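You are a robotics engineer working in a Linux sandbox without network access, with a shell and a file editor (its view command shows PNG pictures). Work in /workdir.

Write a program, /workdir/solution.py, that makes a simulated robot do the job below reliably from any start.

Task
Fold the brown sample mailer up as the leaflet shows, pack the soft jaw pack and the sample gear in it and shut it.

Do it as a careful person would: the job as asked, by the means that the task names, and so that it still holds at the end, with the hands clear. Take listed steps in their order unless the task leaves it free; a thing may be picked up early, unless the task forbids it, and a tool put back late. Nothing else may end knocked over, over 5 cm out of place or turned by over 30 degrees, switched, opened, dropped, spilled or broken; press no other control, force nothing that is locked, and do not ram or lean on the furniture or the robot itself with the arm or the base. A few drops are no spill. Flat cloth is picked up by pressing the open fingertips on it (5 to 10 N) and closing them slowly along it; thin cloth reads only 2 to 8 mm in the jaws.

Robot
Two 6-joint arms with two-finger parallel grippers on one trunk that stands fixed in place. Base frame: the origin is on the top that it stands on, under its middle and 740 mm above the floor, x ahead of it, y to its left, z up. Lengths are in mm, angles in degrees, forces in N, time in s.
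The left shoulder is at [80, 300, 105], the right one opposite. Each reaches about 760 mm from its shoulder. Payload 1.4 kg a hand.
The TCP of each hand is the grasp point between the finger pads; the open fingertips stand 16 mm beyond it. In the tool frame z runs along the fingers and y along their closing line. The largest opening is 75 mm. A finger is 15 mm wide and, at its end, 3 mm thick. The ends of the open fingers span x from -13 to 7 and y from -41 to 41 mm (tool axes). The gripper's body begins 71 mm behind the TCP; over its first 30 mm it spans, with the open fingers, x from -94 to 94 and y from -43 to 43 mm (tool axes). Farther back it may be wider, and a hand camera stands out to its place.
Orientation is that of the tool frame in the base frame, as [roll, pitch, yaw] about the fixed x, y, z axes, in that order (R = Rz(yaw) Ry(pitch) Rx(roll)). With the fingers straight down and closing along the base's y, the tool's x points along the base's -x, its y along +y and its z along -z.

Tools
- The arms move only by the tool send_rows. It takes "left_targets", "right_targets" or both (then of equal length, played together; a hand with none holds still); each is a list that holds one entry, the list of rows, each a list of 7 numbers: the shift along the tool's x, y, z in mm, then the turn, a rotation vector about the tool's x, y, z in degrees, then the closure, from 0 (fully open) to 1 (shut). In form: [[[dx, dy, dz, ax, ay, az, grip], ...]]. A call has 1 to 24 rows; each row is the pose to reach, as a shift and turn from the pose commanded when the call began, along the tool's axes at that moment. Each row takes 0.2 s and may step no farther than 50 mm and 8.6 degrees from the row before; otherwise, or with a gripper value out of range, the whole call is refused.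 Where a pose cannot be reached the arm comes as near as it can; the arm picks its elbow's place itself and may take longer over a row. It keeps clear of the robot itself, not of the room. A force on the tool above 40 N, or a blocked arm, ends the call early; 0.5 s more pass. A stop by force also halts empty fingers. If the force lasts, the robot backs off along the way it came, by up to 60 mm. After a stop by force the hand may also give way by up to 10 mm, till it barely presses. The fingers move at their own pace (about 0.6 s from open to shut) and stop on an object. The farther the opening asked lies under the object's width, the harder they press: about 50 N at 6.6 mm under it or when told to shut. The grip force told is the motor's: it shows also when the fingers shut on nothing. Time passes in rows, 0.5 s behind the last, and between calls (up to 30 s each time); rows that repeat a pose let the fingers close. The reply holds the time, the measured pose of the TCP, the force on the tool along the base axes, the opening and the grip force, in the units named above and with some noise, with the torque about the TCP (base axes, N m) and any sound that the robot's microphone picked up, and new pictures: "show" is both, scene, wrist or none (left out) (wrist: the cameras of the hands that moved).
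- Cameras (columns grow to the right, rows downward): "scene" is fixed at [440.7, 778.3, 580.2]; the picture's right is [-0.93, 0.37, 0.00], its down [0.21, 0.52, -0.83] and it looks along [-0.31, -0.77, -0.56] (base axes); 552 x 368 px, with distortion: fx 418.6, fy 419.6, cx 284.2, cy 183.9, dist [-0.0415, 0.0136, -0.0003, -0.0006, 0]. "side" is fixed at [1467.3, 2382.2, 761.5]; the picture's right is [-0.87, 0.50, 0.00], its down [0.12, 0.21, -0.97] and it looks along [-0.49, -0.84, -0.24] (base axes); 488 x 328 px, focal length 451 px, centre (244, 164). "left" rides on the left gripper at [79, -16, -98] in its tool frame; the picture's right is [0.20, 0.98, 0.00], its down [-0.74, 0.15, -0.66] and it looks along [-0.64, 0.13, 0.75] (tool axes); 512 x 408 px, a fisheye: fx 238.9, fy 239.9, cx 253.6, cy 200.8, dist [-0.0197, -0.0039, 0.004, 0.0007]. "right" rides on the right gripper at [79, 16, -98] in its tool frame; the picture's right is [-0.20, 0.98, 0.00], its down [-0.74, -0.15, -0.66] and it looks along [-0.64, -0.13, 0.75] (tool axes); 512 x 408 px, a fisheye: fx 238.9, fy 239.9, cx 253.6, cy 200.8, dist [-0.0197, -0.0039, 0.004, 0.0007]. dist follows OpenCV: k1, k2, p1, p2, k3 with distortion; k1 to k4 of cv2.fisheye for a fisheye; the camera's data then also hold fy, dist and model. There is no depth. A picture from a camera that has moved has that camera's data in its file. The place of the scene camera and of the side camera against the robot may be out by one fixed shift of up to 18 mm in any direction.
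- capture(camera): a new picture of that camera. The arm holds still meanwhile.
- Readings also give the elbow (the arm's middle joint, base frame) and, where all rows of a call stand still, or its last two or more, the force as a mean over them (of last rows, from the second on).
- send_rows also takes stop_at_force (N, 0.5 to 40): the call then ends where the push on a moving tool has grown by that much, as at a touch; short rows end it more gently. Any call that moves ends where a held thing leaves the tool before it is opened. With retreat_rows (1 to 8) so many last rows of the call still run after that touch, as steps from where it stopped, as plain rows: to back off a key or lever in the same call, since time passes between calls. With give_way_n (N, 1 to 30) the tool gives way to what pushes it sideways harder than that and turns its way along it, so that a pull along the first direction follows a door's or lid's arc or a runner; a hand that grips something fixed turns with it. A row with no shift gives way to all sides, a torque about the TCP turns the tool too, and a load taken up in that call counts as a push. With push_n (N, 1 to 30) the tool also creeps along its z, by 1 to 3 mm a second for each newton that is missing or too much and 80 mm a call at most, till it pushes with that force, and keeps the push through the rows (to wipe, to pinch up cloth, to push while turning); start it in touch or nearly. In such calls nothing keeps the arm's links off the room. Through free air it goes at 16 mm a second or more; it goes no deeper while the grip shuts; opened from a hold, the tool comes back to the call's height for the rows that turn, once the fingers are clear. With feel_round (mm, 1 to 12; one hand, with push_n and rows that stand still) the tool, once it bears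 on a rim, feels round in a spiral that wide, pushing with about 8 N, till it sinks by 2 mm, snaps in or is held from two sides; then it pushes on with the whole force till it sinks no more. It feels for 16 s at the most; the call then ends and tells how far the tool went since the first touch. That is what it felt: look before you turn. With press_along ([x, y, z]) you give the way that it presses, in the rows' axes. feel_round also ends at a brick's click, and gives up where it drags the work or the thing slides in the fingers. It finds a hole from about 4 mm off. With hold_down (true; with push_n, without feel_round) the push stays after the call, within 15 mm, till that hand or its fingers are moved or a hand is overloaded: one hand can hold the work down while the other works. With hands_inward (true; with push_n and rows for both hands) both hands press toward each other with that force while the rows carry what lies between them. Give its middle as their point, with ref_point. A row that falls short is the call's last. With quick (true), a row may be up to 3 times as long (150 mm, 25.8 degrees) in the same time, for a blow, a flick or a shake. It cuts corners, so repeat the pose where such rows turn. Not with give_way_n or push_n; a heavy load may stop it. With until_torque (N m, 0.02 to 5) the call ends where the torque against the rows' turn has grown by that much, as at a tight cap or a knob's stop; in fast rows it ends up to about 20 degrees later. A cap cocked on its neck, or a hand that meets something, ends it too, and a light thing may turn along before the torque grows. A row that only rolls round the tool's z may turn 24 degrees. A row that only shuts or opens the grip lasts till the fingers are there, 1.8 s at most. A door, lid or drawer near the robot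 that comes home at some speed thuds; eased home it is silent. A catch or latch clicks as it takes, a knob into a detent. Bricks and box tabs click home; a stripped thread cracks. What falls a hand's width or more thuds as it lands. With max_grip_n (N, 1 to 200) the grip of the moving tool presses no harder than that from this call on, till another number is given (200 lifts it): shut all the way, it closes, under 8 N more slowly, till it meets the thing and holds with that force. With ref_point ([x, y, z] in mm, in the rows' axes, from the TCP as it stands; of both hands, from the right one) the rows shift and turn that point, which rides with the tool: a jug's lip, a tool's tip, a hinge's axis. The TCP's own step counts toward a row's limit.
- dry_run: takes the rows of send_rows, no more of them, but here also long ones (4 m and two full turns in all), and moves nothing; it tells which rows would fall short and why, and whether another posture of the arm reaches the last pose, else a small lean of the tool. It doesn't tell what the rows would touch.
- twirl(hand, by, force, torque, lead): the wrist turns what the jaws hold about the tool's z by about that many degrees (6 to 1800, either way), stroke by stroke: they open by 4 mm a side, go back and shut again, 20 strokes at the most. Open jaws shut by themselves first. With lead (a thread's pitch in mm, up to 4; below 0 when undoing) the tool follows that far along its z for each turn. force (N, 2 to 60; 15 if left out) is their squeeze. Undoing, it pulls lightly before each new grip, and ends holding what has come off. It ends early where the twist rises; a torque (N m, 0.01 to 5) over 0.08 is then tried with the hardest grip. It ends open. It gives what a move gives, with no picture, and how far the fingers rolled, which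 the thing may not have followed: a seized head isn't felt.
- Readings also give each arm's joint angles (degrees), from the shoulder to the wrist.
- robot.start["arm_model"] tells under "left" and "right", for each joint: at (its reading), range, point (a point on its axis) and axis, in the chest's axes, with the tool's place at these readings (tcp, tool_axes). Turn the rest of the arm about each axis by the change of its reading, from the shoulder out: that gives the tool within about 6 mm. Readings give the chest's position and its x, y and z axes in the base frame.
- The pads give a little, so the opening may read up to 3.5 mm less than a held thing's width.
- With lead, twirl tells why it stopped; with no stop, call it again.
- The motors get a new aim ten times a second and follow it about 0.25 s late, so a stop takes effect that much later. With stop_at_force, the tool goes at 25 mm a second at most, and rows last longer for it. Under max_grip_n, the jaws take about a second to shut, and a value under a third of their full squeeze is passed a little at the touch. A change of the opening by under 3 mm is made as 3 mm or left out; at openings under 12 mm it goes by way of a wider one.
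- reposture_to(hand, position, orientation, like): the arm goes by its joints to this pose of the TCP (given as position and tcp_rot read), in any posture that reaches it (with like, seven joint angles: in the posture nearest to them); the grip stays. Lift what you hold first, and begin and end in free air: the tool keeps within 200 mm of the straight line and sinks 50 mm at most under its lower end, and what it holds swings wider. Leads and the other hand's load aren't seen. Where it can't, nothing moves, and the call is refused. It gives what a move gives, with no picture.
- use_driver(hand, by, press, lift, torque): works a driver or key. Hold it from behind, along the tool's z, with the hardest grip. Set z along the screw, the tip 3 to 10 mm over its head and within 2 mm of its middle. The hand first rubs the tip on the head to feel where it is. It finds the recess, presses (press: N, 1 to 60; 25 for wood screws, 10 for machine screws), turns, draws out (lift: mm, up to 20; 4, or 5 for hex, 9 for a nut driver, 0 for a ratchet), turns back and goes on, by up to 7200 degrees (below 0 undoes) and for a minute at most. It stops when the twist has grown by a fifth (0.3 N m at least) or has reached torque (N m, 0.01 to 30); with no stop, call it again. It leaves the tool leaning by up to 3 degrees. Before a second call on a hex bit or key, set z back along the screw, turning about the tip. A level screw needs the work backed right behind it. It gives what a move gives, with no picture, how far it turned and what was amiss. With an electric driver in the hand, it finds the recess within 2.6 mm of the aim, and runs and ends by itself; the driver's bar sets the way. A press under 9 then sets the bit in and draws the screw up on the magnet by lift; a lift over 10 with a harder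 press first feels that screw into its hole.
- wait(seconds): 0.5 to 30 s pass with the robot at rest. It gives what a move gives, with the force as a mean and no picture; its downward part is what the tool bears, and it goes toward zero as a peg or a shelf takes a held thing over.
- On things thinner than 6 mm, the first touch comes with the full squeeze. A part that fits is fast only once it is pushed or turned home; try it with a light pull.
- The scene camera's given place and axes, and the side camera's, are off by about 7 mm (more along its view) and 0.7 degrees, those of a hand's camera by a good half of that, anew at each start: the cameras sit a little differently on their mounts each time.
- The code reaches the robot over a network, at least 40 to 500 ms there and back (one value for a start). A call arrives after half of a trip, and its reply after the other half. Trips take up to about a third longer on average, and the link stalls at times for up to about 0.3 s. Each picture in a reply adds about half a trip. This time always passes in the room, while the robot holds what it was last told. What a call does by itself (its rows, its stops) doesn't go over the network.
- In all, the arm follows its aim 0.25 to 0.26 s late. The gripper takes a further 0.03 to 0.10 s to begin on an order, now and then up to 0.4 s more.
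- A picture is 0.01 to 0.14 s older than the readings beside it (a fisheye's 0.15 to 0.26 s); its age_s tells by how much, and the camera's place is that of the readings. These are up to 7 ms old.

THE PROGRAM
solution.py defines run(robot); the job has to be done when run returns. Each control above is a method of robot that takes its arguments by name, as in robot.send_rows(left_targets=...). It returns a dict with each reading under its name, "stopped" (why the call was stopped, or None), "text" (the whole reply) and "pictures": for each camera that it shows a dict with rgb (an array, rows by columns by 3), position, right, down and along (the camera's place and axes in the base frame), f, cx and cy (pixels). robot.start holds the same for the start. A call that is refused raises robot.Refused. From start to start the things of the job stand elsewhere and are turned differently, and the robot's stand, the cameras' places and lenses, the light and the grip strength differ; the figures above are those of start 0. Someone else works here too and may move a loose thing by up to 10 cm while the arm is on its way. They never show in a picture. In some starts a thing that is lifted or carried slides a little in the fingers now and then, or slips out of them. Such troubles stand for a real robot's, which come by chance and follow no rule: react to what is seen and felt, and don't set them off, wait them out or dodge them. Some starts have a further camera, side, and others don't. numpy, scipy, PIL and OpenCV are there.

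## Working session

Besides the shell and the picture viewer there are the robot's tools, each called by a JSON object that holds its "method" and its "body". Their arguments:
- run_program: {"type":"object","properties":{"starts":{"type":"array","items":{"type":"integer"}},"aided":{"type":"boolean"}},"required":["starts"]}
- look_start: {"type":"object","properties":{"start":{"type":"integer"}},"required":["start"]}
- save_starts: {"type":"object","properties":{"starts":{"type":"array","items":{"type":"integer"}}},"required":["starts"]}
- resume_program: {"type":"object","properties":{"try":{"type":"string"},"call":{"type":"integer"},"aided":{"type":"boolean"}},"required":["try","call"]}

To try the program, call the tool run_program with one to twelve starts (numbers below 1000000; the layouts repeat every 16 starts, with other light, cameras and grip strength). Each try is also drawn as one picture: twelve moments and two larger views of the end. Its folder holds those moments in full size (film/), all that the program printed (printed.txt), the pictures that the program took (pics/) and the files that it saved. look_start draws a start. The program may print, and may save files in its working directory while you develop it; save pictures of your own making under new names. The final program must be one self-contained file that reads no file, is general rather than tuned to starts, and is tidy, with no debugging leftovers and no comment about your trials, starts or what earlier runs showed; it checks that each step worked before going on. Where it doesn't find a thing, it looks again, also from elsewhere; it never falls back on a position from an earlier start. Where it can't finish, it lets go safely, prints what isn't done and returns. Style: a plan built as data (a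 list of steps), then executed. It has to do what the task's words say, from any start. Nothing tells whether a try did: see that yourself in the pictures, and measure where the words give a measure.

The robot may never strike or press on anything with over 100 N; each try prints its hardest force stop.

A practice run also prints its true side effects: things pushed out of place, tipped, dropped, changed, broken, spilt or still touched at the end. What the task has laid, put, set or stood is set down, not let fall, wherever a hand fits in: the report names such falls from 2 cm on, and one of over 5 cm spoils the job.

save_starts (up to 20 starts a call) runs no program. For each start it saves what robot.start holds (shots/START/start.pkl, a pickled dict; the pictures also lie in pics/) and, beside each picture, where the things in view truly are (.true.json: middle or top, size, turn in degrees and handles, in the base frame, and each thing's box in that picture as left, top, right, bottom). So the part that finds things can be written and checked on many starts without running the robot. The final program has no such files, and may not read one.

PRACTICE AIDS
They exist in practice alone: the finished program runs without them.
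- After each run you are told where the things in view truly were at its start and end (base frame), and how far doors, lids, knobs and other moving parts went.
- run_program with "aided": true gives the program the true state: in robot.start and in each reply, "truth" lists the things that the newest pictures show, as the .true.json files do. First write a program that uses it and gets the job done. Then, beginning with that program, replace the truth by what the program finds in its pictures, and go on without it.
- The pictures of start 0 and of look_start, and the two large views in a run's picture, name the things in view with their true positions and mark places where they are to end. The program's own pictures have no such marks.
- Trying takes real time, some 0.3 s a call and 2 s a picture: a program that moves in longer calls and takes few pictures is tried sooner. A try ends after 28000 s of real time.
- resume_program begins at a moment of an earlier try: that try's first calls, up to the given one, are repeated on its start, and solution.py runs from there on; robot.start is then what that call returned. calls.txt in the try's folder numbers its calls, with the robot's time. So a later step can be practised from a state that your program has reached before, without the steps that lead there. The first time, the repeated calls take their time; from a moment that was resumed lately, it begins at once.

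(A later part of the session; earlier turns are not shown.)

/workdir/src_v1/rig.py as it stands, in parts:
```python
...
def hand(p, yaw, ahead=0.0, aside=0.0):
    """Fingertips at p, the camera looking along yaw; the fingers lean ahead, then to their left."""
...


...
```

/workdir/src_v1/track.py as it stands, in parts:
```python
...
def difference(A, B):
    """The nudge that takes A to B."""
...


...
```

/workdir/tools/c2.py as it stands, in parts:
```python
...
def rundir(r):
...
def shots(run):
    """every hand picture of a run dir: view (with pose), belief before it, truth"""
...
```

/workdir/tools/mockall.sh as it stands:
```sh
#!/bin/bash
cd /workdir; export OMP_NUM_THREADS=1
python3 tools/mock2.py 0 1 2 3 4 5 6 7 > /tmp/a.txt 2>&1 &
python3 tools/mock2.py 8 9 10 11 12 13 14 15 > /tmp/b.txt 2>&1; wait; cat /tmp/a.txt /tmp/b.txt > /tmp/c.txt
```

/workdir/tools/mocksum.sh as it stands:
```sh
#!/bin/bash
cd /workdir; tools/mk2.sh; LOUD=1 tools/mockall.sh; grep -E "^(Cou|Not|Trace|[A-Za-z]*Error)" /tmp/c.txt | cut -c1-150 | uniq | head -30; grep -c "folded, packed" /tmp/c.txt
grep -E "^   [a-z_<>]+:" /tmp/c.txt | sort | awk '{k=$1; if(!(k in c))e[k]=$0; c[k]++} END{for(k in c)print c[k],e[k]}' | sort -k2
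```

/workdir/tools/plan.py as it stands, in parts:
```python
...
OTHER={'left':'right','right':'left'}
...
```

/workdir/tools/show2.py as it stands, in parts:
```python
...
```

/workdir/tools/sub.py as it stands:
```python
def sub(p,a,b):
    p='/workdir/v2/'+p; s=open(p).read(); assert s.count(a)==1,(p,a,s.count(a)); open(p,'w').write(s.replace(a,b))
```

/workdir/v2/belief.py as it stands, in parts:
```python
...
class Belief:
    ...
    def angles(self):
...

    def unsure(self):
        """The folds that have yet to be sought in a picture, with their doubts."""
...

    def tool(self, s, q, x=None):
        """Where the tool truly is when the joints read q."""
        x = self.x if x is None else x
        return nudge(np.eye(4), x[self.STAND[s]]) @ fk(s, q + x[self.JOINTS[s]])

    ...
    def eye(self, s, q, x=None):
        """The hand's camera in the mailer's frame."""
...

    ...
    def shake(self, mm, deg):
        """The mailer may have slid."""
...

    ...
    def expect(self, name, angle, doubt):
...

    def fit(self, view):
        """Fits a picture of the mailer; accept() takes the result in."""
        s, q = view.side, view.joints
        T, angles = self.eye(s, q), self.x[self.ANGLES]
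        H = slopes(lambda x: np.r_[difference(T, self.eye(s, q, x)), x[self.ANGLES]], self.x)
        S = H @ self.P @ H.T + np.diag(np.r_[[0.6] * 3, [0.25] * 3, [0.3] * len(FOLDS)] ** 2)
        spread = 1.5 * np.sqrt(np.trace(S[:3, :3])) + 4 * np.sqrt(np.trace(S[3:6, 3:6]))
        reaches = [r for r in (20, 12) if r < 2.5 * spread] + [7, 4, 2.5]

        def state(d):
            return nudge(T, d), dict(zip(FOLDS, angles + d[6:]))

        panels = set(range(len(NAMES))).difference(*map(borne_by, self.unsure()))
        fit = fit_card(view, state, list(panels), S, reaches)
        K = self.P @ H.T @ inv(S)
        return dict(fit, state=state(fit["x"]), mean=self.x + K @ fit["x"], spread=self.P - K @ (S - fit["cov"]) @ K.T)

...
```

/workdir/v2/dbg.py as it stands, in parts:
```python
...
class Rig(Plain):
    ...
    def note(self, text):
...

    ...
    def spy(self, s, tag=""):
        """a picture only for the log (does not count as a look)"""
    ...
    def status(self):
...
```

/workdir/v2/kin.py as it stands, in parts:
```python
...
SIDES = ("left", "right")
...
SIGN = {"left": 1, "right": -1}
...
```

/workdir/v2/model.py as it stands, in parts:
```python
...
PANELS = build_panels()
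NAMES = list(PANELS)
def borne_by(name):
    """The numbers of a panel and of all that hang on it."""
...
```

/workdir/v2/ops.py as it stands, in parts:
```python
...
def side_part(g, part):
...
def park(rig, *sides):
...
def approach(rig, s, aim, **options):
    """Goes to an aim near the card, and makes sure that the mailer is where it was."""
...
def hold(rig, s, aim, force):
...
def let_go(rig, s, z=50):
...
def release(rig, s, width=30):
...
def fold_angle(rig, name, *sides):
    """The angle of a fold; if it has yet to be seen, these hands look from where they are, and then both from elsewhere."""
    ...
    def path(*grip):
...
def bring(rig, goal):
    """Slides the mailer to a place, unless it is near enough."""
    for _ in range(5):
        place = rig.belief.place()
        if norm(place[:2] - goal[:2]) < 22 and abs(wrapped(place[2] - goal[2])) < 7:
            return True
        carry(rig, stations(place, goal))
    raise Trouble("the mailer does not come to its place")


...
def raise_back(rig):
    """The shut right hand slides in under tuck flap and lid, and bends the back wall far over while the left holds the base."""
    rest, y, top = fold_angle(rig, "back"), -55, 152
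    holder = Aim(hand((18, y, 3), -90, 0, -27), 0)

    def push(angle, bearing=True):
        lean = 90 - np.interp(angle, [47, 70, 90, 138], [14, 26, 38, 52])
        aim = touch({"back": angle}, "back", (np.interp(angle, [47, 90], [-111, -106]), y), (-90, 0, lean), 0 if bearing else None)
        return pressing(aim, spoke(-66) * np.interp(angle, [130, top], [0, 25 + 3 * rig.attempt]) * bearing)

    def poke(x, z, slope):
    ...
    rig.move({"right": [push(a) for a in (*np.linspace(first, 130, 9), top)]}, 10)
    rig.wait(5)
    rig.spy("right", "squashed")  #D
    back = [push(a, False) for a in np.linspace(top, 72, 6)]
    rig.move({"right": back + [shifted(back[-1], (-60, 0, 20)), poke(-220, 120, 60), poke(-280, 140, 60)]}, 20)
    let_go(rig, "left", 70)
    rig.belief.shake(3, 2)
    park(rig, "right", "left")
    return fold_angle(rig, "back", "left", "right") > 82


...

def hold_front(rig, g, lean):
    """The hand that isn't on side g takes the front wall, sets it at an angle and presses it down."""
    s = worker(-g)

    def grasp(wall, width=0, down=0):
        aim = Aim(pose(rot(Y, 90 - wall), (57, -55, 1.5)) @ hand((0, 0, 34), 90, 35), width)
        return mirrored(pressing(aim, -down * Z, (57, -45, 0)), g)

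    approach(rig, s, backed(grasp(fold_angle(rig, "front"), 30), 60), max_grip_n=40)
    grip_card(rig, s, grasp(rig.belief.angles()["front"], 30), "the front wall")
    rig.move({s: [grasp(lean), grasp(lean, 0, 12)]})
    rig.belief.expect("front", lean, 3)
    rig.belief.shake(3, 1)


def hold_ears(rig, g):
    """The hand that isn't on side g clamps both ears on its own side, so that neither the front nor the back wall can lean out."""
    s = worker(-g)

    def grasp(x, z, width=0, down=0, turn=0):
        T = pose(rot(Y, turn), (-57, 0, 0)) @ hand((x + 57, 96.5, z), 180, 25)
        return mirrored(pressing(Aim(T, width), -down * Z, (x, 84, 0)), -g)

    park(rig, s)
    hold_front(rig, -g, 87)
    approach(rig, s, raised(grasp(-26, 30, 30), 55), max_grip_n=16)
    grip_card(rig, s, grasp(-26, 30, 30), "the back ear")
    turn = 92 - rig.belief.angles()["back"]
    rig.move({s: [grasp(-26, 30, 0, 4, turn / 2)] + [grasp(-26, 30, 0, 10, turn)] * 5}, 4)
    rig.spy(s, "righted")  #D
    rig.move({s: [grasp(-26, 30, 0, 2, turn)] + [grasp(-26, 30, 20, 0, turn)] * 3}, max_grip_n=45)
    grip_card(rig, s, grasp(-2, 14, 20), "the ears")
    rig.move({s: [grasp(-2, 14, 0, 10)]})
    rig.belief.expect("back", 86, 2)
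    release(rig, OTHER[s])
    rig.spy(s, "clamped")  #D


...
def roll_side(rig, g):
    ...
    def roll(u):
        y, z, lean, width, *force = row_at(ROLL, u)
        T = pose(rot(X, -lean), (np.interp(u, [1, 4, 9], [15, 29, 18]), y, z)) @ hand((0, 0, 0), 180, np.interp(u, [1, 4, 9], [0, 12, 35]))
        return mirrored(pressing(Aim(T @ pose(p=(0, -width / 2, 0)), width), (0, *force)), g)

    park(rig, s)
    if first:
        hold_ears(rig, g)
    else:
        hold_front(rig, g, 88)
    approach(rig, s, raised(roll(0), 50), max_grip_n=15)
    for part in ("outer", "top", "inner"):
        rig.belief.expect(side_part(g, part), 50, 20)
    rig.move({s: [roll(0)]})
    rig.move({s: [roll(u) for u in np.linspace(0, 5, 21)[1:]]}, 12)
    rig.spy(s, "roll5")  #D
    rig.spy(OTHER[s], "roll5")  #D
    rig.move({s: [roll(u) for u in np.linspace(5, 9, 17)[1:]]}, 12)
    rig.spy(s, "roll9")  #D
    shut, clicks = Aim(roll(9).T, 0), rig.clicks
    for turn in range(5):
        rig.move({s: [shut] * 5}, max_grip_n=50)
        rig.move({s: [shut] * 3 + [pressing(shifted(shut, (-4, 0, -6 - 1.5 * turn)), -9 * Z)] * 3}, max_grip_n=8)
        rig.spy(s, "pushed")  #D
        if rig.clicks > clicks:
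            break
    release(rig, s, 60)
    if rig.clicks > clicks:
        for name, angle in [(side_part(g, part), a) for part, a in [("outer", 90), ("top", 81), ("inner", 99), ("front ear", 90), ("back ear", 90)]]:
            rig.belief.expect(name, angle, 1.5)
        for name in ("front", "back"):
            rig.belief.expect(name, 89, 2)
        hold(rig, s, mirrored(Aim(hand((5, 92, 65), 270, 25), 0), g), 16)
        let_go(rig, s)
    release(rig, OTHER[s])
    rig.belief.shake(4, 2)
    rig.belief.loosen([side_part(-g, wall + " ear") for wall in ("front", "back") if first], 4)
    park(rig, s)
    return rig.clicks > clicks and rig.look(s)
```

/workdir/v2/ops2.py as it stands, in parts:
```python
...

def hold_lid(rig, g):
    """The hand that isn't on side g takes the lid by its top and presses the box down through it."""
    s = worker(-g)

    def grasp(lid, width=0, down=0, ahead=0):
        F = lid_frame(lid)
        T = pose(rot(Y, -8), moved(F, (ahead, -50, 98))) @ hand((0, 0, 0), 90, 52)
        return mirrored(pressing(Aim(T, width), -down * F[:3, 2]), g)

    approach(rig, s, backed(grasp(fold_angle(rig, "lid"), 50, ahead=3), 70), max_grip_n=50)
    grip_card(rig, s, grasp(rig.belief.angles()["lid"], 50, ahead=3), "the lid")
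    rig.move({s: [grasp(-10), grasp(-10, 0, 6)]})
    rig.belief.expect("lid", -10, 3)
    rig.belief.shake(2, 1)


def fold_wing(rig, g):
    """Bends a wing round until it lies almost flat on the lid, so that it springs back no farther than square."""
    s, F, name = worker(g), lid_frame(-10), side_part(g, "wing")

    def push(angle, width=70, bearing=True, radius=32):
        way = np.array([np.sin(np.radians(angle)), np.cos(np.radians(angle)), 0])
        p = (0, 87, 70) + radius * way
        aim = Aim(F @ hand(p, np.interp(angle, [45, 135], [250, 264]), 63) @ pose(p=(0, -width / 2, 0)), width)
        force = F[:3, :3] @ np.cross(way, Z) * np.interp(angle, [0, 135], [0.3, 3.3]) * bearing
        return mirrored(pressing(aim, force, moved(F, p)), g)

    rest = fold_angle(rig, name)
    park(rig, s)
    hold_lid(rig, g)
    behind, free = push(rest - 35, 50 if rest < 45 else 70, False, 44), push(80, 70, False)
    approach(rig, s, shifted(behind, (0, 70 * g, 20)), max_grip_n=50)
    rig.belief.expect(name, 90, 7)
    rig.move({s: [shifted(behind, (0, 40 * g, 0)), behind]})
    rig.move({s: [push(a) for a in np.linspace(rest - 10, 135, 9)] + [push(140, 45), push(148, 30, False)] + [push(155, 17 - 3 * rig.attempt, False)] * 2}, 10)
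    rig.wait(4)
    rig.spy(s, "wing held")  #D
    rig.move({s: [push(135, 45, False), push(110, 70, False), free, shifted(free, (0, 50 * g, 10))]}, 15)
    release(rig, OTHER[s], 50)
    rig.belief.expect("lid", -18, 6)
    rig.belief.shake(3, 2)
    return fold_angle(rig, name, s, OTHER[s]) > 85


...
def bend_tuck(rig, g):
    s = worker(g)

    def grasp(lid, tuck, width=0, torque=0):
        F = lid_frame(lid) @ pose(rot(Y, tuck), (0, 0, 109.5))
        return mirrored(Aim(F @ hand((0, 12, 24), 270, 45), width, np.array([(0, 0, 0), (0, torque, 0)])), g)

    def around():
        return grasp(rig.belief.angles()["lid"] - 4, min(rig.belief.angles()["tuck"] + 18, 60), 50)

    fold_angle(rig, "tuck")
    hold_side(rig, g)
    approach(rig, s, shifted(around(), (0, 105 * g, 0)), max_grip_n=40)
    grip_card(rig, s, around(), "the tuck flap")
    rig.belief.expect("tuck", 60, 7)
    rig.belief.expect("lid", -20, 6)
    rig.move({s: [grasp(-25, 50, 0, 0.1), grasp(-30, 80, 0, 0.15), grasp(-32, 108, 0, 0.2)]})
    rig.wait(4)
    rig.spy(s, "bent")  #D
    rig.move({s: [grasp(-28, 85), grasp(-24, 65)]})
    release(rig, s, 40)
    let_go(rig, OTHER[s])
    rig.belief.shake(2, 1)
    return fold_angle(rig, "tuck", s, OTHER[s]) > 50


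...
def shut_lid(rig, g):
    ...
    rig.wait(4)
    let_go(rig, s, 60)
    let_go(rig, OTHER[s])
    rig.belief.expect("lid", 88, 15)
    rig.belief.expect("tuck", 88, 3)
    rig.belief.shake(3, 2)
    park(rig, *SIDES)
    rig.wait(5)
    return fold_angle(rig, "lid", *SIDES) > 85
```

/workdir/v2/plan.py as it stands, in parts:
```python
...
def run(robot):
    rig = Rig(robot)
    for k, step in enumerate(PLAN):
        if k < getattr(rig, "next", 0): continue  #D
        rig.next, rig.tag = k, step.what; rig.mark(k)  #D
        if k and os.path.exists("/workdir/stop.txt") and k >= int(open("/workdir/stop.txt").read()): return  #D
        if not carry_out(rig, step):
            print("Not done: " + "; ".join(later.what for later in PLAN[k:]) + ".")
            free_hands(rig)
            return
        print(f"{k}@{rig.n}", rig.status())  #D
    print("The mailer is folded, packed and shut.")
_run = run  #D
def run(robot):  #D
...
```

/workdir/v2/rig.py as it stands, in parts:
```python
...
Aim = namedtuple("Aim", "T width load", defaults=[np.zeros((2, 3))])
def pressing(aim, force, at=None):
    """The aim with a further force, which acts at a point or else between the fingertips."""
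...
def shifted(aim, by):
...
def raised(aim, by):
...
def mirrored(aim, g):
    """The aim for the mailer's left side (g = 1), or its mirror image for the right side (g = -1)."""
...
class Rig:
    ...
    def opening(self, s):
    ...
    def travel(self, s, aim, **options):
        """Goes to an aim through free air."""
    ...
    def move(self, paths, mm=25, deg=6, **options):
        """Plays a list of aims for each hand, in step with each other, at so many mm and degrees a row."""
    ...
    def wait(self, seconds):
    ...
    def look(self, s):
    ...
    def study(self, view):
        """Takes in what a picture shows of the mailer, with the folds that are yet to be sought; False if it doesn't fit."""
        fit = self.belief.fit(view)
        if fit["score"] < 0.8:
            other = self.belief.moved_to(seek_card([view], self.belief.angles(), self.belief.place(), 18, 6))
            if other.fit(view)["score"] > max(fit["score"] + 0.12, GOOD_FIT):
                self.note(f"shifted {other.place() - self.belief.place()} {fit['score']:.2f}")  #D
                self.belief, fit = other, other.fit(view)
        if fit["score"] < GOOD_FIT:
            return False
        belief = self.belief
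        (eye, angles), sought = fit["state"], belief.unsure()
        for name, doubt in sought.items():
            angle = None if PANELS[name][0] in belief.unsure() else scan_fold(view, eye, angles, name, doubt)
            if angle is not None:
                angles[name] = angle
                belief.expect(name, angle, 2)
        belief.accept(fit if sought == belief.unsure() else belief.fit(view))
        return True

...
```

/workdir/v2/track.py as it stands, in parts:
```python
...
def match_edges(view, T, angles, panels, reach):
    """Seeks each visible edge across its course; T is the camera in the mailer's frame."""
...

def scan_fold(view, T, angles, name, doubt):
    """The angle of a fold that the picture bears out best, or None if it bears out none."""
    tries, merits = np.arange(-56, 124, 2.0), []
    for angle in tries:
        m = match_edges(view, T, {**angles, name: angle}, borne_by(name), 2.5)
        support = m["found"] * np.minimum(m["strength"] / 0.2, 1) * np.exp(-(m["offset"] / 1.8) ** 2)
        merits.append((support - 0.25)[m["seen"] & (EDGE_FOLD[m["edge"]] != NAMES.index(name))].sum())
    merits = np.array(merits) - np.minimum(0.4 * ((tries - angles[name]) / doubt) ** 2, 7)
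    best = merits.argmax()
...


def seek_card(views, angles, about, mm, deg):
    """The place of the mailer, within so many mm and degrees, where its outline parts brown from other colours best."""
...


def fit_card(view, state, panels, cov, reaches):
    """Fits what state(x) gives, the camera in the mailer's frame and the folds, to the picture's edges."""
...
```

```bash
cd /workdir && python3 - <<'E'
exec(open('tools/sub.py').read())
src=open('v2/track.py').read()
a=src.index('def scan_fold('); b=src.index('def seek_card(')
src=src[:a]+'''def scan_fold(view, T, angles, panels, name, doubt):
    """The angle of a fold at which these panels fit the picture best, or None if no angle stands out."""
    tries, merits = np.arange(-56, 93 if name == "lid" else 124, 2.0), []
    for angle in tries:
        m = match_edges(view, T, {**angles, name: angle}, panels, 2.5)
        support = m["found"] * np.minimum(m["strength"] / 0.2, 1) * np.exp(-(m["offset"] / 1.8) ** 2)
        cell = np.unique(m["uv"][m["seen"]] // 5 @ (1, 1000), return_inverse=True)[1]
        merits.append((np.bincount(cell, support[m["seen"]]) / np.bincount(cell) - 0.4).sum())
    merits = np.array(merits) - np.minimum(0.4 * ((tries - angles[name]) / doubt) ** 2, 7)
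    best = merits.argmax()
    return tries[best] if merits[best] > merits[abs(tries - tries[best]) > 9].max() + 3 else None


'''+src[b:]
open('v2/track.py','w').write(src)
sub('rig.py','''            angle = None if PANELS[name][0] in belief.unsure() else scan_fold(view, eye, angles, name, doubt)
            if angle is not None:
                angles[name] = angle
                belief.expect(name, angle, 2)
''','''            if name in belief.next_to_seek():
                angle = scan_fold(view, eye, angles, belief.known_panels() + borne_by(name), name, doubt)
                if angle is not None:
                    angles[name] = angle
                    belief.expect(name, angle, 2)
''')
sub('belief.py','''    def tool(self, s, q, x=None):''','''    def known_panels(self):
        return list(set(range(len(NAMES))).difference(*map(borne_by, self.unsure())))

    def tool(self, s, q, x=None):''')
sub('rig.py','''if name in belief.next_to_seek():''','''if NAMES.index(PANELS[name][0]) in belief.known_panels():''')
sub('belief.py','''        panels = set(range(len(NAMES))).difference(*map(borne_by, self.unsure()))
        fit = fit_card(view, state, list(panels), S, reaches)''','''        fit = fit_card(view, state, self.known_panels(), S, reaches)''')
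# roll
sub('ops.py','''def hold_front(rig, g, lean):''','''def hold_front(rig, g, y, lean):''')
sub('ops.py','''(57, -55, 1.5)) @ hand((0, 0, 34), 90, 35), width)
        return mirrored(pressing(aim, -down * Z, (57, -45, 0)), g)''','''(57, -y, 1.5)) @ hand((0, 0, 34), 90, 35), width)
        return mirrored(pressing(aim, -down * Z, (57, 10 - y, 0)), g)''')
sub('ops.py','hold_front(rig, -g, 87)','hold_front(rig, -g, 30, 87)')
sub('ops.py','hold_front(rig, g, 88)','hold_front(rig, g, 55, 88)')
sub('ops.py','''    rig.belief.expect("back", 86, 2)
    release(rig, OTHER[s])
''','''    for name, angle in [("back", 87), (side_part(-g, "front ear"), 89), (side_part(-g, "back ear"), 89)]:
        rig.belief.expect(name, angle, 3)
    release(rig, OTHER[s])
''')
src=open('v2/ops.py').read()
a=src.index('    approach(rig, s, raised(roll(0), 50), max_grip_n=15)')
src=src[:a]+'''    approach(rig, s, raised(roll(0), 50), max_grip_n=15)
    rig.note(f"walls {rig.belief.angles()['front']:.1f} {rig.belief.angles()['back']:.1f}")  #D
    rig.belief.expect(side_part(g, "outer"), 50, 20)
    rig.move({s: [roll(0)]})
    rig.move({s: [roll(u) for u in np.linspace(0, 5, 21)[1:]]}, 12)
    rig.spy(s, "roll5")  #D
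    rig.move({s: [roll(u) for u in np.linspace(5, 9, 17)[1:]]}, 12)
    rig.spy(s, "roll9")  #D
    shut, clicks = Aim(roll(9).T, 0), rig.clicks
    for turn in range(5):
        rig.move({s: [shut] * 5}, max_grip_n=50)
        rig.move({s: [shut] * 3 + [pressing(shifted(shut, (-4, 0, -6 - 1.5 * turn)), -9 * Z)] * 3}, max_grip_n=8)
        rig.spy(s, "pushed")  #D
        if rig.clicks > clicks + 1:
            break
    seated, rolled = rig.clicks > clicks, rig.opening(s) > 7
    release(rig, s, 60)
    if seated:
        for part, angle in [("outer", 90), ("top", 81), ("inner", 99), ("front ear", 90), ("back ear", 90)]:
            rig.belief.expect(side_part(g, part), angle, 1.5)
        for name in ("front", "back"):
            rig.belief.expect(name, 89, 2)
        hold(rig, s, mirrored(Aim(hand((5, 92, 65), 270, 25), 0), g), 16)
        let_go(rig, s)
    elif rolled:
        rig.belief.expect(side_part(g, "top"), 33, 4)
        rig.belief.expect(side_part(g, "inner"), 70, 10)
    if first:
        for wall in ("front", "back"):
            rig.belief.expect(side_part(-g, wall + " ear"), 82, 4)
        if not seated:
            rig.belief.expect("front", 70, 8)
    release(rig, OTHER[s])
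    rig.belief.shake(4, 2)
    park(rig, s)
    return rig.look(s) and seated
'''
open('v2/ops.py','w').write(src)
sub('ops.py','''rest, y, top = fold_angle(rig, "back"), -55, 152''','''rest, y, top = fold_angle(rig, "back"), -55, 156''')
sub('ops.py','''[0, 25 + 3 * rig.attempt]''','''[0, 26 + 2 * rig.attempt]''')
sub('ops.py','''    return fold_angle(rig, "back", "left", "right") > 82''','''    return fold_angle(rig, "back", "left", "right") > 85 - rig.attempt''')
sub('plan.py','''        print(f"{k}@{rig.n}", rig.status())  #D
''','''        print(f"{k}@{rig.n}", rig.status())  #D
        if os.path.exists("/workdir/probe.py"): exec(open("/workdir/probe.py").read(), dict(globals(), rig=rig, k=k))  #D
''')
sub('ops2.py','''    return fold_angle(rig, "lid", *SIDES) > 85''','''    return True''')
E
cat > probe.py <<'E'
if k in (17, 18):
    if k == 18: rig.belief.expect("lid", 91, 1)
    for s, g in SIGN.items():
        park(rig, OTHER[s])
        for a, w in ([(hand((20, 0, 135), 180, 30), 0), (hand((30, -45, 110), 170, 40), 0), (hand((10, -140, 120), 172, 10, -40), 0)] if k == 17 else
                     [(hand((-10, 0, 110), 180, 25), 0), (hand((-30, -40, 100), 150, 35), 0), (hand((0, -60, 100), 90, 40), 0), (hand((-11, -138, 118), 172, 10, -40), 0)]):
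            try:
                rig.travel(s, mirrored(Aim(a, w), g)); rig.look(s); print(rig.n, s, a[:3, 3])
            except Trouble as t: print(t)
    park(rig, *SIDES)
E
tools/mk2.sh; echo "066_start1 17" > resume.txt; grep -n "click" runs/066_start1/calls.txt | head
```

```text
(no output)
```

{"method": "resume_program", "body": {"try": "066_start1", "call": 166, "aided": true}}

```text
start 1: the program ran to its end; ended at 420 s after 18 calls; force stops 0; side effects: none; picture: runs/067_start1/film.png
truly, at the start (base frame, mm): brown sample mailer middle [240.0, 112.0, 2.0], turned 54.0 degrees; soft jaw pack middle [177.0, 381.0, 10.0], turned 63.0 degrees; brown sample mailer inside top [237.0, 115.0, 3.0], turned 54.0 degrees; sample gear middle [137.0, -140.0, 9.0], turned 31.0 degrees; chuck piston middle [220.0, 675.0, 19.0], turned 90.0 degrees; knurled work stop middle [210.0, 585.0, 7.0], turned 90.0 degrees; chuck cover middle [85.0, 620.0, 12.0], turned 110.0 degrees; thumb nut middle [315.0, -388.0, 7.0], turned 90.0 degrees; thumb nut middle [250.0, -388.0, 7.0], turned 90.0 degrees; saddle clamp middle [255.0, -468.0, 8.0], turned 97.0 degrees; ribbed hand grip middle [165.0, -379.0, 24.0], turned 90.0 degrees; knob holder middle [165.0, -378.0, 4.0], turned 90.0 degrees; saddle clamp middle [255.0, -543.0, 8.0], turned 85.0 degrees; half shell middle [165.0, -468.0, 8.0], turned 84.0 degrees; brown sample mailer left front ear middle [240.0, -35.0, 2.0], turned to -0.0 degrees (shut 90.0, open 0.0); brown sample mailer right lid wing middle [163.0, 302.0, 2.0], turned to 0.0 degrees (shut 90.0, open 0.0)
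truly, at the end (base frame, mm): brown sample mailer middle [284.0, -3.0, 2.0], turned -89.0 degrees; soft jaw pack middle [286.0, 392.0, 10.0], turned -1.0 degrees; brown sample mailer inside top [288.0, -3.0, 3.0], turned -89.0 degrees; sample gear middle [283.0, -351.0, 9.0], turned 32.0 degrees; brown sample mailer right front ear middle [219.0, -123.0, 29.0], turned to 0.0 degrees (shut 90.0, open 0.0); brown sample mailer right inner wall middle [286.0, -199.0, 2.0], turned to -0.0 degrees (shut 90.0, open 0.0); brown sample mailer left inner wall middle [282.0, 194.0, 2.0], turned to 0.1 degrees (shut 90.0, open 0.0); brown sample mailer left front ear middle [216.0, 117.0, 29.0], turned to 0.0 degrees (shut 90.0, open 0.0); brown sample mailer right wall top middle [286.0, -165.0, 2.0], turned to -0.1 degrees (shut 90.0, open 0.0); brown sample mailer left wall top middle [283.0, 160.0, 2.0], turned to -0.1 degrees (shut 90.0, open 0.0); brown sample mailer right lid wing middle [382.0, -111.0, 109.0], turned to 0.4 degrees (shut 90.0, open 0.0); brown sample mailer left lid wing middle [380.0, 108.0, 109.0], turned to -1.1 degrees (shut 90.0, open 0.0); brown sample mailer right outer wall middle [285.0, -132.0, 2.0], turned to 0.1 degrees (shut 90.0, open 0.0); brown sample mailer left outer wall middle [283.0, 126.0, 2.0], turned to 0.0 degrees (shut 90.0, open 0.0); ribbed hand grip middle [165.0, -379.0, 24.0], turned 90.0 degrees; brown sample mailer right back ear middle [357.0, -120.0, 28.0], turned to -23.3 degrees (shut 90.0, open 0.0)
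truly, parts that move: brown sample mailer left front ear turns from 90 (shut) to 0 (open) degrees: -0 at the start, -0 to -0 on the way, 0 at the end; brown sample mailer right lid wing turns from 90 (shut) to 0 (open) degrees: 0 at the start, 0 to 0.4 on the way, 0.4 at the end; brown sample mailer right outer wall turns from 90 (shut) to 0 (open) degrees: -0 at the start, -0 to 0.2 on the way, 0.1 at the end; brown sample mailer right back ear turns from 90 (shut) to 0 (open) degrees: 0 at the start, -47 to 0.4 on the way, -23.3 at the end; brown sample mailer right wall top turns from 90 (shut) to 0 (open) degrees: 0 at the start, -0.1 to 0 on the way, -0.1 at the end; brown sample mailer right inner wall turns from 90 (shut) to 0 (open) degrees: 0 at the start, 0 to 0 on the way, -0 at the end; brown sample mailer right front ear turns from 90 (shut) to 0 (open) degrees: -0 at the start, -0 to -0 on the way, 0 at the end; brown sample mailer back wall turns from 90 (shut) to 0 (open) degrees: -0 at the start, -0 to 151.9 on the way, 78.9 at the end
Could not bend the tuck flap yet: a pose was out of reach.
  395 tuck=12 lw=90 rw=88 393!right hand out of reach, approached as far as the arm can: row 12 (row
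Could not bend the tuck flap yet: the mailer is not to be found.
  408 lid=-19[-14] lo=0[90] lt=-0[81] li=-0[98] lfe=0[90] lbe=-23[90] lw=0[90] ro=0[89] rt=-0[81] ri=0[99] rfe=0[90] rbe=-23[90] rw=-1[88] 400l:0.07/178 400r:0.22/130 400l:0.14/151 400r:0.25/137 400l:0.22/273 400r:0.10/148 404l:0.17/204 404r:0.12/201 404l:0.12/213 404r:0.15/257 404l:0.09/215 404r:0.10/296 408l:0.13/212 408r:0.12/218 408l:0.08/302 408r:0.06/232 408l:0.11/268 408r:0.15/148
Not done: bend the tuck flap; shut the lid.
real 335s cpu 13s
```

{"method": "resume_program", "body": {"try": "066_start1", "call": 392, "aided": true}}

```text
start 1: the program ran to its end; ended at 1067 s after 70 calls; force stops 0; side effects: none; picture: runs/068_start1/film.png
truly, at the start (base frame, mm): brown sample mailer middle [240.0, 112.0, 2.0], turned 54.0 degrees; soft jaw pack middle [177.0, 381.0, 10.0], turned 63.0 degrees; brown sample mailer inside top [237.0, 115.0, 3.0], turned 54.0 degrees; sample gear middle [137.0, -140.0, 9.0], turned 31.0 degrees; chuck piston middle [220.0, 675.0, 19.0], turned 90.0 degrees; knurled work stop middle [210.0, 585.0, 7.0], turned 90.0 degrees; chuck cover middle [85.0, 620.0, 12.0], turned 110.0 degrees; thumb nut middle [315.0, -388.0, 7.0], turned 90.0 degrees; thumb nut middle [250.0, -388.0, 7.0], turned 90.0 degrees; saddle clamp middle [255.0, -468.0, 8.0], turned 97.0 degrees; ribbed hand grip middle [165.0, -379.0, 24.0], turned 90.0 degrees; knob holder middle [165.0, -378.0, 4.0], turned 90.0 degrees; saddle clamp middle [255.0, -543.0, 8.0], turned 85.0 degrees; half shell middle [165.0, -468.0, 8.0], turned 84.0 degrees; brown sample mailer left front ear middle [240.0, -35.0, 2.0], turned to -0.0 degrees (shut 90.0, open 0.0);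 brown sample mailer right lid wing middle [163.0, 302.0, 2.0], turned to 0.0 degrees (shut 90.0, open 0.0)
truly, at the end (base frame, mm): brown sample mailer middle [281.0, -1.0, 2.0], turned -90.0 degrees; soft jaw pack middle [287.0, 30.0, 13.0], turned 0.0 degrees; sample gear middle [287.0, -36.0, 12.0], turned 111.0 degrees; thumb nut middle [315.0, -388.0, 7.0], turned 90.0 degrees; thumb nut middle [250.0, -388.0, 7.0], turned 90.0 degrees; ribbed hand grip middle [165.0, -379.0, 24.0], turned 90.0 degrees; knob holder middle [165.0, -378.0, 4.0], turned 90.0 degrees; saddle clamp middle [255.0, -468.0, 8.0], turned 97.0 degrees; brown sample mailer right wall top middle [281.0, -96.0, 63.0], turned to 83.2 degrees (shut 90.0, open 0.0); brown sample mailer left wall top middle [281.0, 94.0, 63.0], turned to 81.1 degrees (shut 90.0, open 0.0); brown sample mailer right outer wall middle [281.0, -99.0, 32.0], turned to 89.6 degrees (shut 90.0, open 0.0); brown sample mailer left outer wall middle [281.0, 98.0, 32.0], turned to 89.6 degrees (shut 90.0, open 0.0); brown sample mailer right back ear middle [312.0, -96.0, 30.0], turned to 89.5 degrees (shut 90.0, open 0.0); brown sample mailer right inner wall middle [281.0, -92.0, 33.0], turned to 96.1 degrees (shut 90.0, open 0.0); brown sample mailer right front ear middle [249.0, -96.0, 31.0], turned to 89.5 degrees (shut 90.0, open 0.0); brown sample mailer left back ear middle [312.0, 94.0, 30.0], turned to 89.5 degrees (shut 90.0, open 0.0)
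truly, parts that move: brown sample mailer left front ear turns from 90 (shut) to 0 (open) degrees: -0 at the start, -0 to 90 on the way, 89.5 at the end; brown sample mailer right lid wing turns from 90 (shut) to 0 (open) degrees: 0 at the start, 0 to 162.2 on the way, 96.6 at the end; brown sample mailer right front ear turns from 90 (shut) to 0 (open) degrees: 81.2 at the start, 78.9 to 90.2 on the way, 89.5 at the end; brown sample mailer right back ear turns from 90 (shut) to 0 (open) degrees: 78.9 at the start, 78.9 to 90 on the way, 89.5 at the end; brown sample mailer left wall top turns from 90 (shut) to 0 (open) degrees: -1 at the start, -1 to 93.9 on the way, 81.1 at the end; brown sample mailer left outer wall turns from 90 (shut) to 0 (open) degrees: 0.1 at the start, 0.1 to 90.4 on the way, 89.6 at the end; brown sample mailer left back ear turns from 90 (shut) to 0 (open) degrees: 79.6 at the start, 79.6 to 90 on the way, 89.5 at the end; brown sample mailer right outer wall turns from 90 (shut) to 0 (open) degrees: 0.1 at the start, 0.1 to 90.4 on the way, 89.6 at the end
17@408 lid=-21 tuck=60 rw=93 holder [-10.  -95.6  63. ] 
   404 bent r(-91,9,165) e(1,-3,4) w2.3 front=90 back=88 lid=-27 tuck=104
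412 left [ 20.   0. 135.]
414 left [ 30. -45. 110.]
416 left [  10. -140.  120.]
420 right [ 20.   0. 135.]
422 right [ 30. -45. 110.]
424 right [  10. -140.  120.]
18@444 lid=65[88?] tuck=110[88] holder [ -8.8 -95.1  62.7] 
   435 shut5 r(28,5,109) e(3,-0,-1) w35.6 lid=53 tuck=108 
   437 shut7 r(34,5,87) e(-0,-0,2) w38.7 lid=65 tuck=110
446 left [-10.   0. 110.]
448 left [-30. -40. 100.]
450 left [  0. -60. 100.]
452 left [ -11. -138.  118.]
455 right [-10.   0. 110.]
457 right [-30. -40. 100.]
459 right [  0. -60. 100.]
461 right [ -11. -138.  118.]
The mailer is folded, packed and shut.
real 1332s cpu 14s
```

```bash
cd /workdir && rm probe.py; python3 tools/show2.py 4 0.8 ov 68_1 408 412 414 416 420 422 424 446 448 450 452 455; cat > /tmp/e.py <<'E'
exec(open('/workdir/tools/c2.py').read())
S={f['n']:f for f in shots(rundir('68_1')[0])}
def curve(n,name):
    v,B=S[n]['make'](after=True); T=B.eye(v.side,v.joints); A=B.angles(); TR=np.arange(-56,124,2.0); M=[]
    for a in TR:
        m=match_edges(v,T,{**A,name:a},range(len(NAMES)),2.5)
        support = m["found"] * np.minimum(m["strength"] / 0.2, 1) * np.exp(-(m["offset"] / 1.8) ** 2)
        cell = np.unique(m["uv"][m["seen"]] // 5 @ (1, 1000), return_inverse=True)[1]
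        M.append((np.bincount(cell, support[m["seen"]]) / np.bincount(cell) - 0.4).sum())
    m=np.array(M); b=TR[m.argmax()]; m-=m.max()
    print(n,v.side,name,f"{S[n]['l']['fits'][-1][1]:.2f}",b,' '.join(f'{m[i:i+2].max():.0f}' for i in range(62,84,2)), '| far',f'{m[:62].max():.0f}')
for n in (412,414,416,420,422,424):
    for name in ('left wing','right wing','tuck'): curve(n,name)
for n in (446,448,450,452,455,457,459,461): curve(n,'lid')
E
python3 /tmp/e.py
```

```text
412 left left wing 0.83 98.0 -12 -11 -12 -12 -11 -10 -9 0 -8 -9 -13 | far -2
412 left right wing 0.83 94.0 -16 -17 -16 -16 -14 -13 0 -8 -12 -14 -12 | far -5
412 left tuck 0.83 62.0 -8 -9 -11 -12 -11 -12 -13 -12 -11 -10 -14 | far 0
414 left left wing 0.84 96.0 -13 -14 -14 -14 -12 -9 -1 0 -10 -16 -15 | far -9
414 left right wing 0.84 94.0 -10 -10 -6 -9 -5 -3 0 -2 -7 -9 -9 | far -6
414 left tuck 0.84 60.0 -11 -14 -15 -17 -17 -18 -18 -19 -19 -20 -20 | far 0
416 left left wing 0.85 34.0 -9 -10 -9 -8 -7 -5 -0 -2 -5 -9 -12 | far 0
416 left right wing 0.85 92.0 -16 -16 -16 -14 -11 -5 0 -8 -12 -11 -15 | far -8
416 left tuck 0.85 60.0 -28 -28 -28 -29 -30 -30 -29 -27 -27 -32 -34 | far 0
420 right left wing 0.84 -38.0 -12 -11 -10 -11 -9 -7 -3 -0 -8 -10 -11 | far 0
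420 right right wing 0.84 94.0 -14 -15 -15 -16 -15 -12 0 -9 -9 -12 -14 | far -3
420 right tuck 0.84 58.0 -5 -7 -9 -9 -10 -10 -9 -10 -10 -10 -16 | far 0
422 right left wing 0.82 98.0 -5 -6 -4 -6 -6 -7 -8 0 -4 -8 -8 | far -7
422 right right wing 0.82 94.0 -16 -15 -13 -12 -12 -8 0 -8 -14 -16 -16 | far -16
422 right tuck 0.82 58.0 -4 -8 -9 -11 -12 -12 -12 -12 -13 -13 -12 | far 0
424 right left wing 0.84 94.0 -18 -18 -18 -16 -12 -7 0 -2 -10 -12 -16 | far -16
424 right right wing 0.84 96.0 -12 -12 -11 -9 -8 -5 -2 0 -2 -7 -9 | far -2
424 right tuck 0.84 62.0 -25 -26 -26 -25 -28 -28 -26 -25 -35 -37 -41 | far 0
446 left lid 0.86 94.0 -77 -73 -49 -21 -29 -15 0 -8 -19 -23 -25 | far -59
448 left lid 0.80 94.0 -49 -47 -35 -15 -24 -3 0 -12 -13 -15 -16 | far -49
450 left lid 0.78 92.0 -31 -33 -28 -28 -17 -6 0 -13 -6 -7 -15 | far -34
452 left lid 0.78 92.0 -29 -38 -17 -23 -11 -5 0 -7 -11 -12 -14 | far -32
455 right lid 0.82 94.0 -56 -49 -29 -27 -5 -13 0 -2 -10 -13 -13 | far -23
457 right lid 0.82 90.0 -50 -47 -27 -19 -19 0 -6 -5 -14 -16 -17 | far -41
459 right lid 0.84 92.0 -32 -36 -32 -31 -22 -8 0 -18 -20 -10 -21 | far -29
461 right lid 0.79 92.0 -39 -39 -24 -28 -12 -4 0 -3 -7 -9 -9 | far -35
```

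View /workdir/pics/m.png

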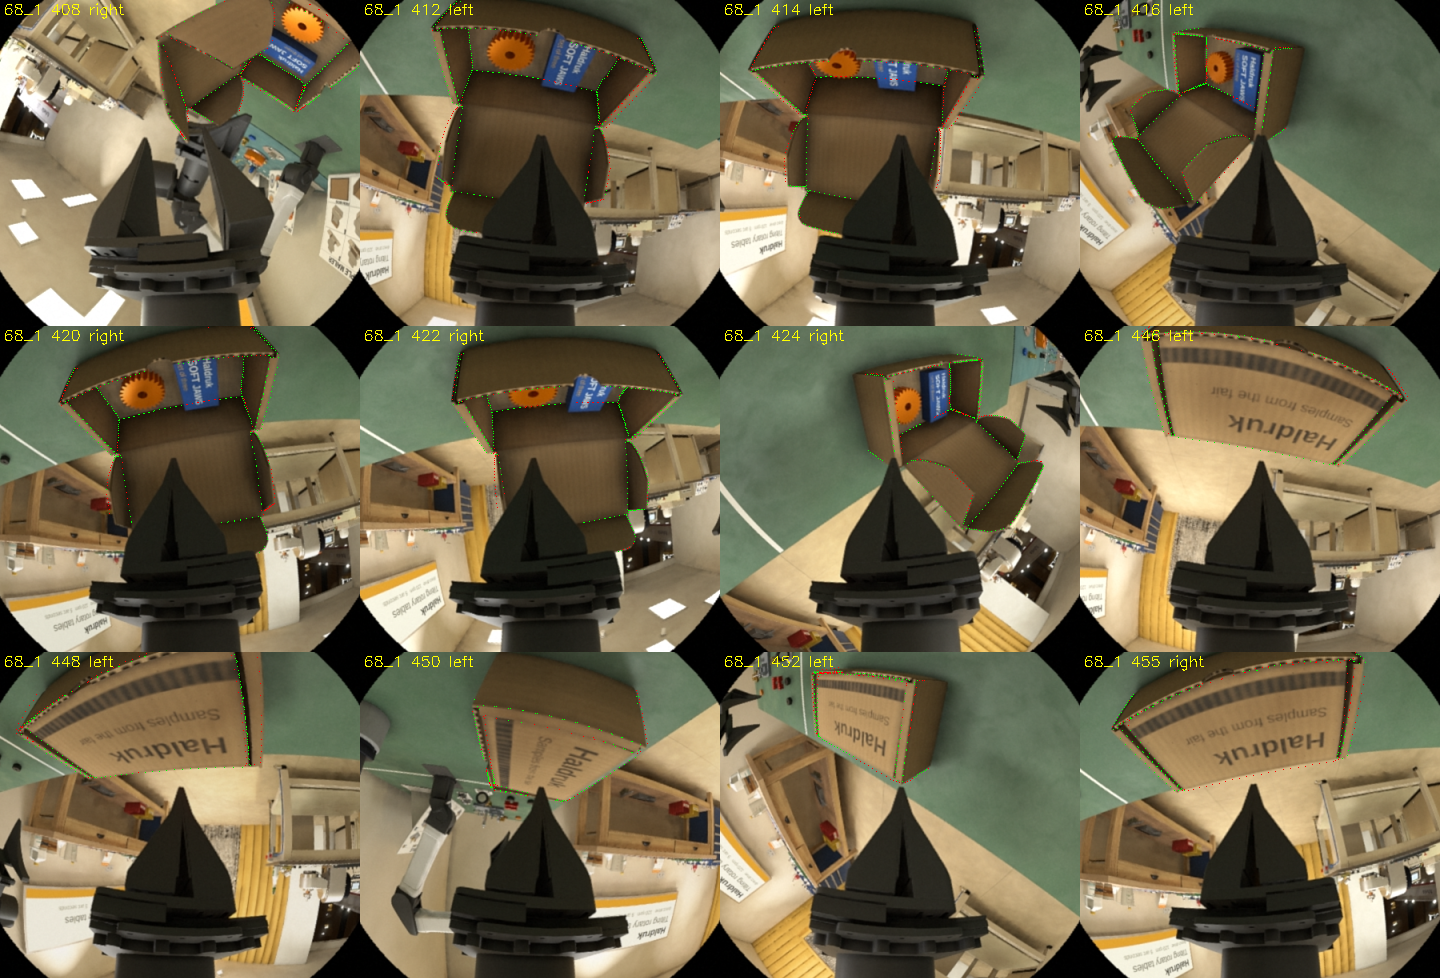

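```bash
cd /workdir && python3 - <<'E'
exec(open('tools/sub.py').read())
sub('ops2.py','''def hold_lid(rig, g):''','''def inspect(rig, name, s):
    """The angle of a fold of the lid, seen from close beside the box, first by this hand."""
    for s, *where in [(s, (10, -140, 120), 172, 10, -40), (OTHER[s], (10, -140, 120), 172, 10, -40), (s, (40, -135, 115), 160, 18, -32)]:
        rig.travel(s, mirrored(Aim(hand(*where), 0), SIGN[s]))
        if rig.look(s) and name not in rig.belief.unsure():
            break
    return fold_angle(rig, name)


def hold_lid(rig, g):''')
sub('ops2.py','''    return fold_angle(rig, name, s, OTHER[s]) > 85''','''    return inspect(rig, name, s) > 85''')
sub('ops2.py','''    return fold_angle(rig, "tuck", s, OTHER[s]) > 50''','''    return inspect(rig, "tuck", OTHER[s]) > 50''')
sub('ops2.py','''    park(rig, *SIDES)
    rig.wait(5)
    return True
''','''    park(rig, s)
    rig.wait(5)
    shut = inspect(rig, "lid", OTHER[s]) > 86
    if not shut:
        rig.belief.expect("tuck", 65, 12)
    park(rig, *SIDES)
    return shut
''')
sub('ops2.py','''    rest = fold_angle(rig, name)
    park(rig, s)
    hold_lid(rig, g)''','''    rest = inspect(rig, name, s) if name in rig.belief.unsure() else rig.belief.angles()[name]
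    park(rig, s)
    hold_lid(rig, g)''')
E
rm resume.txt; tools/mocksum.sh
```

```text
16
32    approach>travel:802 {'lq4': 6}
16    bring>carry:1166 {'lq6': 7}
16    bring>carry:1170 {'lq6': 6}
23    carry_out>roll_side:1403 {'lbody': (-1, 10)}
16    carry_out>roll_side:1404 {'lbody': (1, 10)}
18    go_watch>travel:802 {'lq4': 4}
16    lift_tuck>pinch_up:1205 {'lq4': 6}
```

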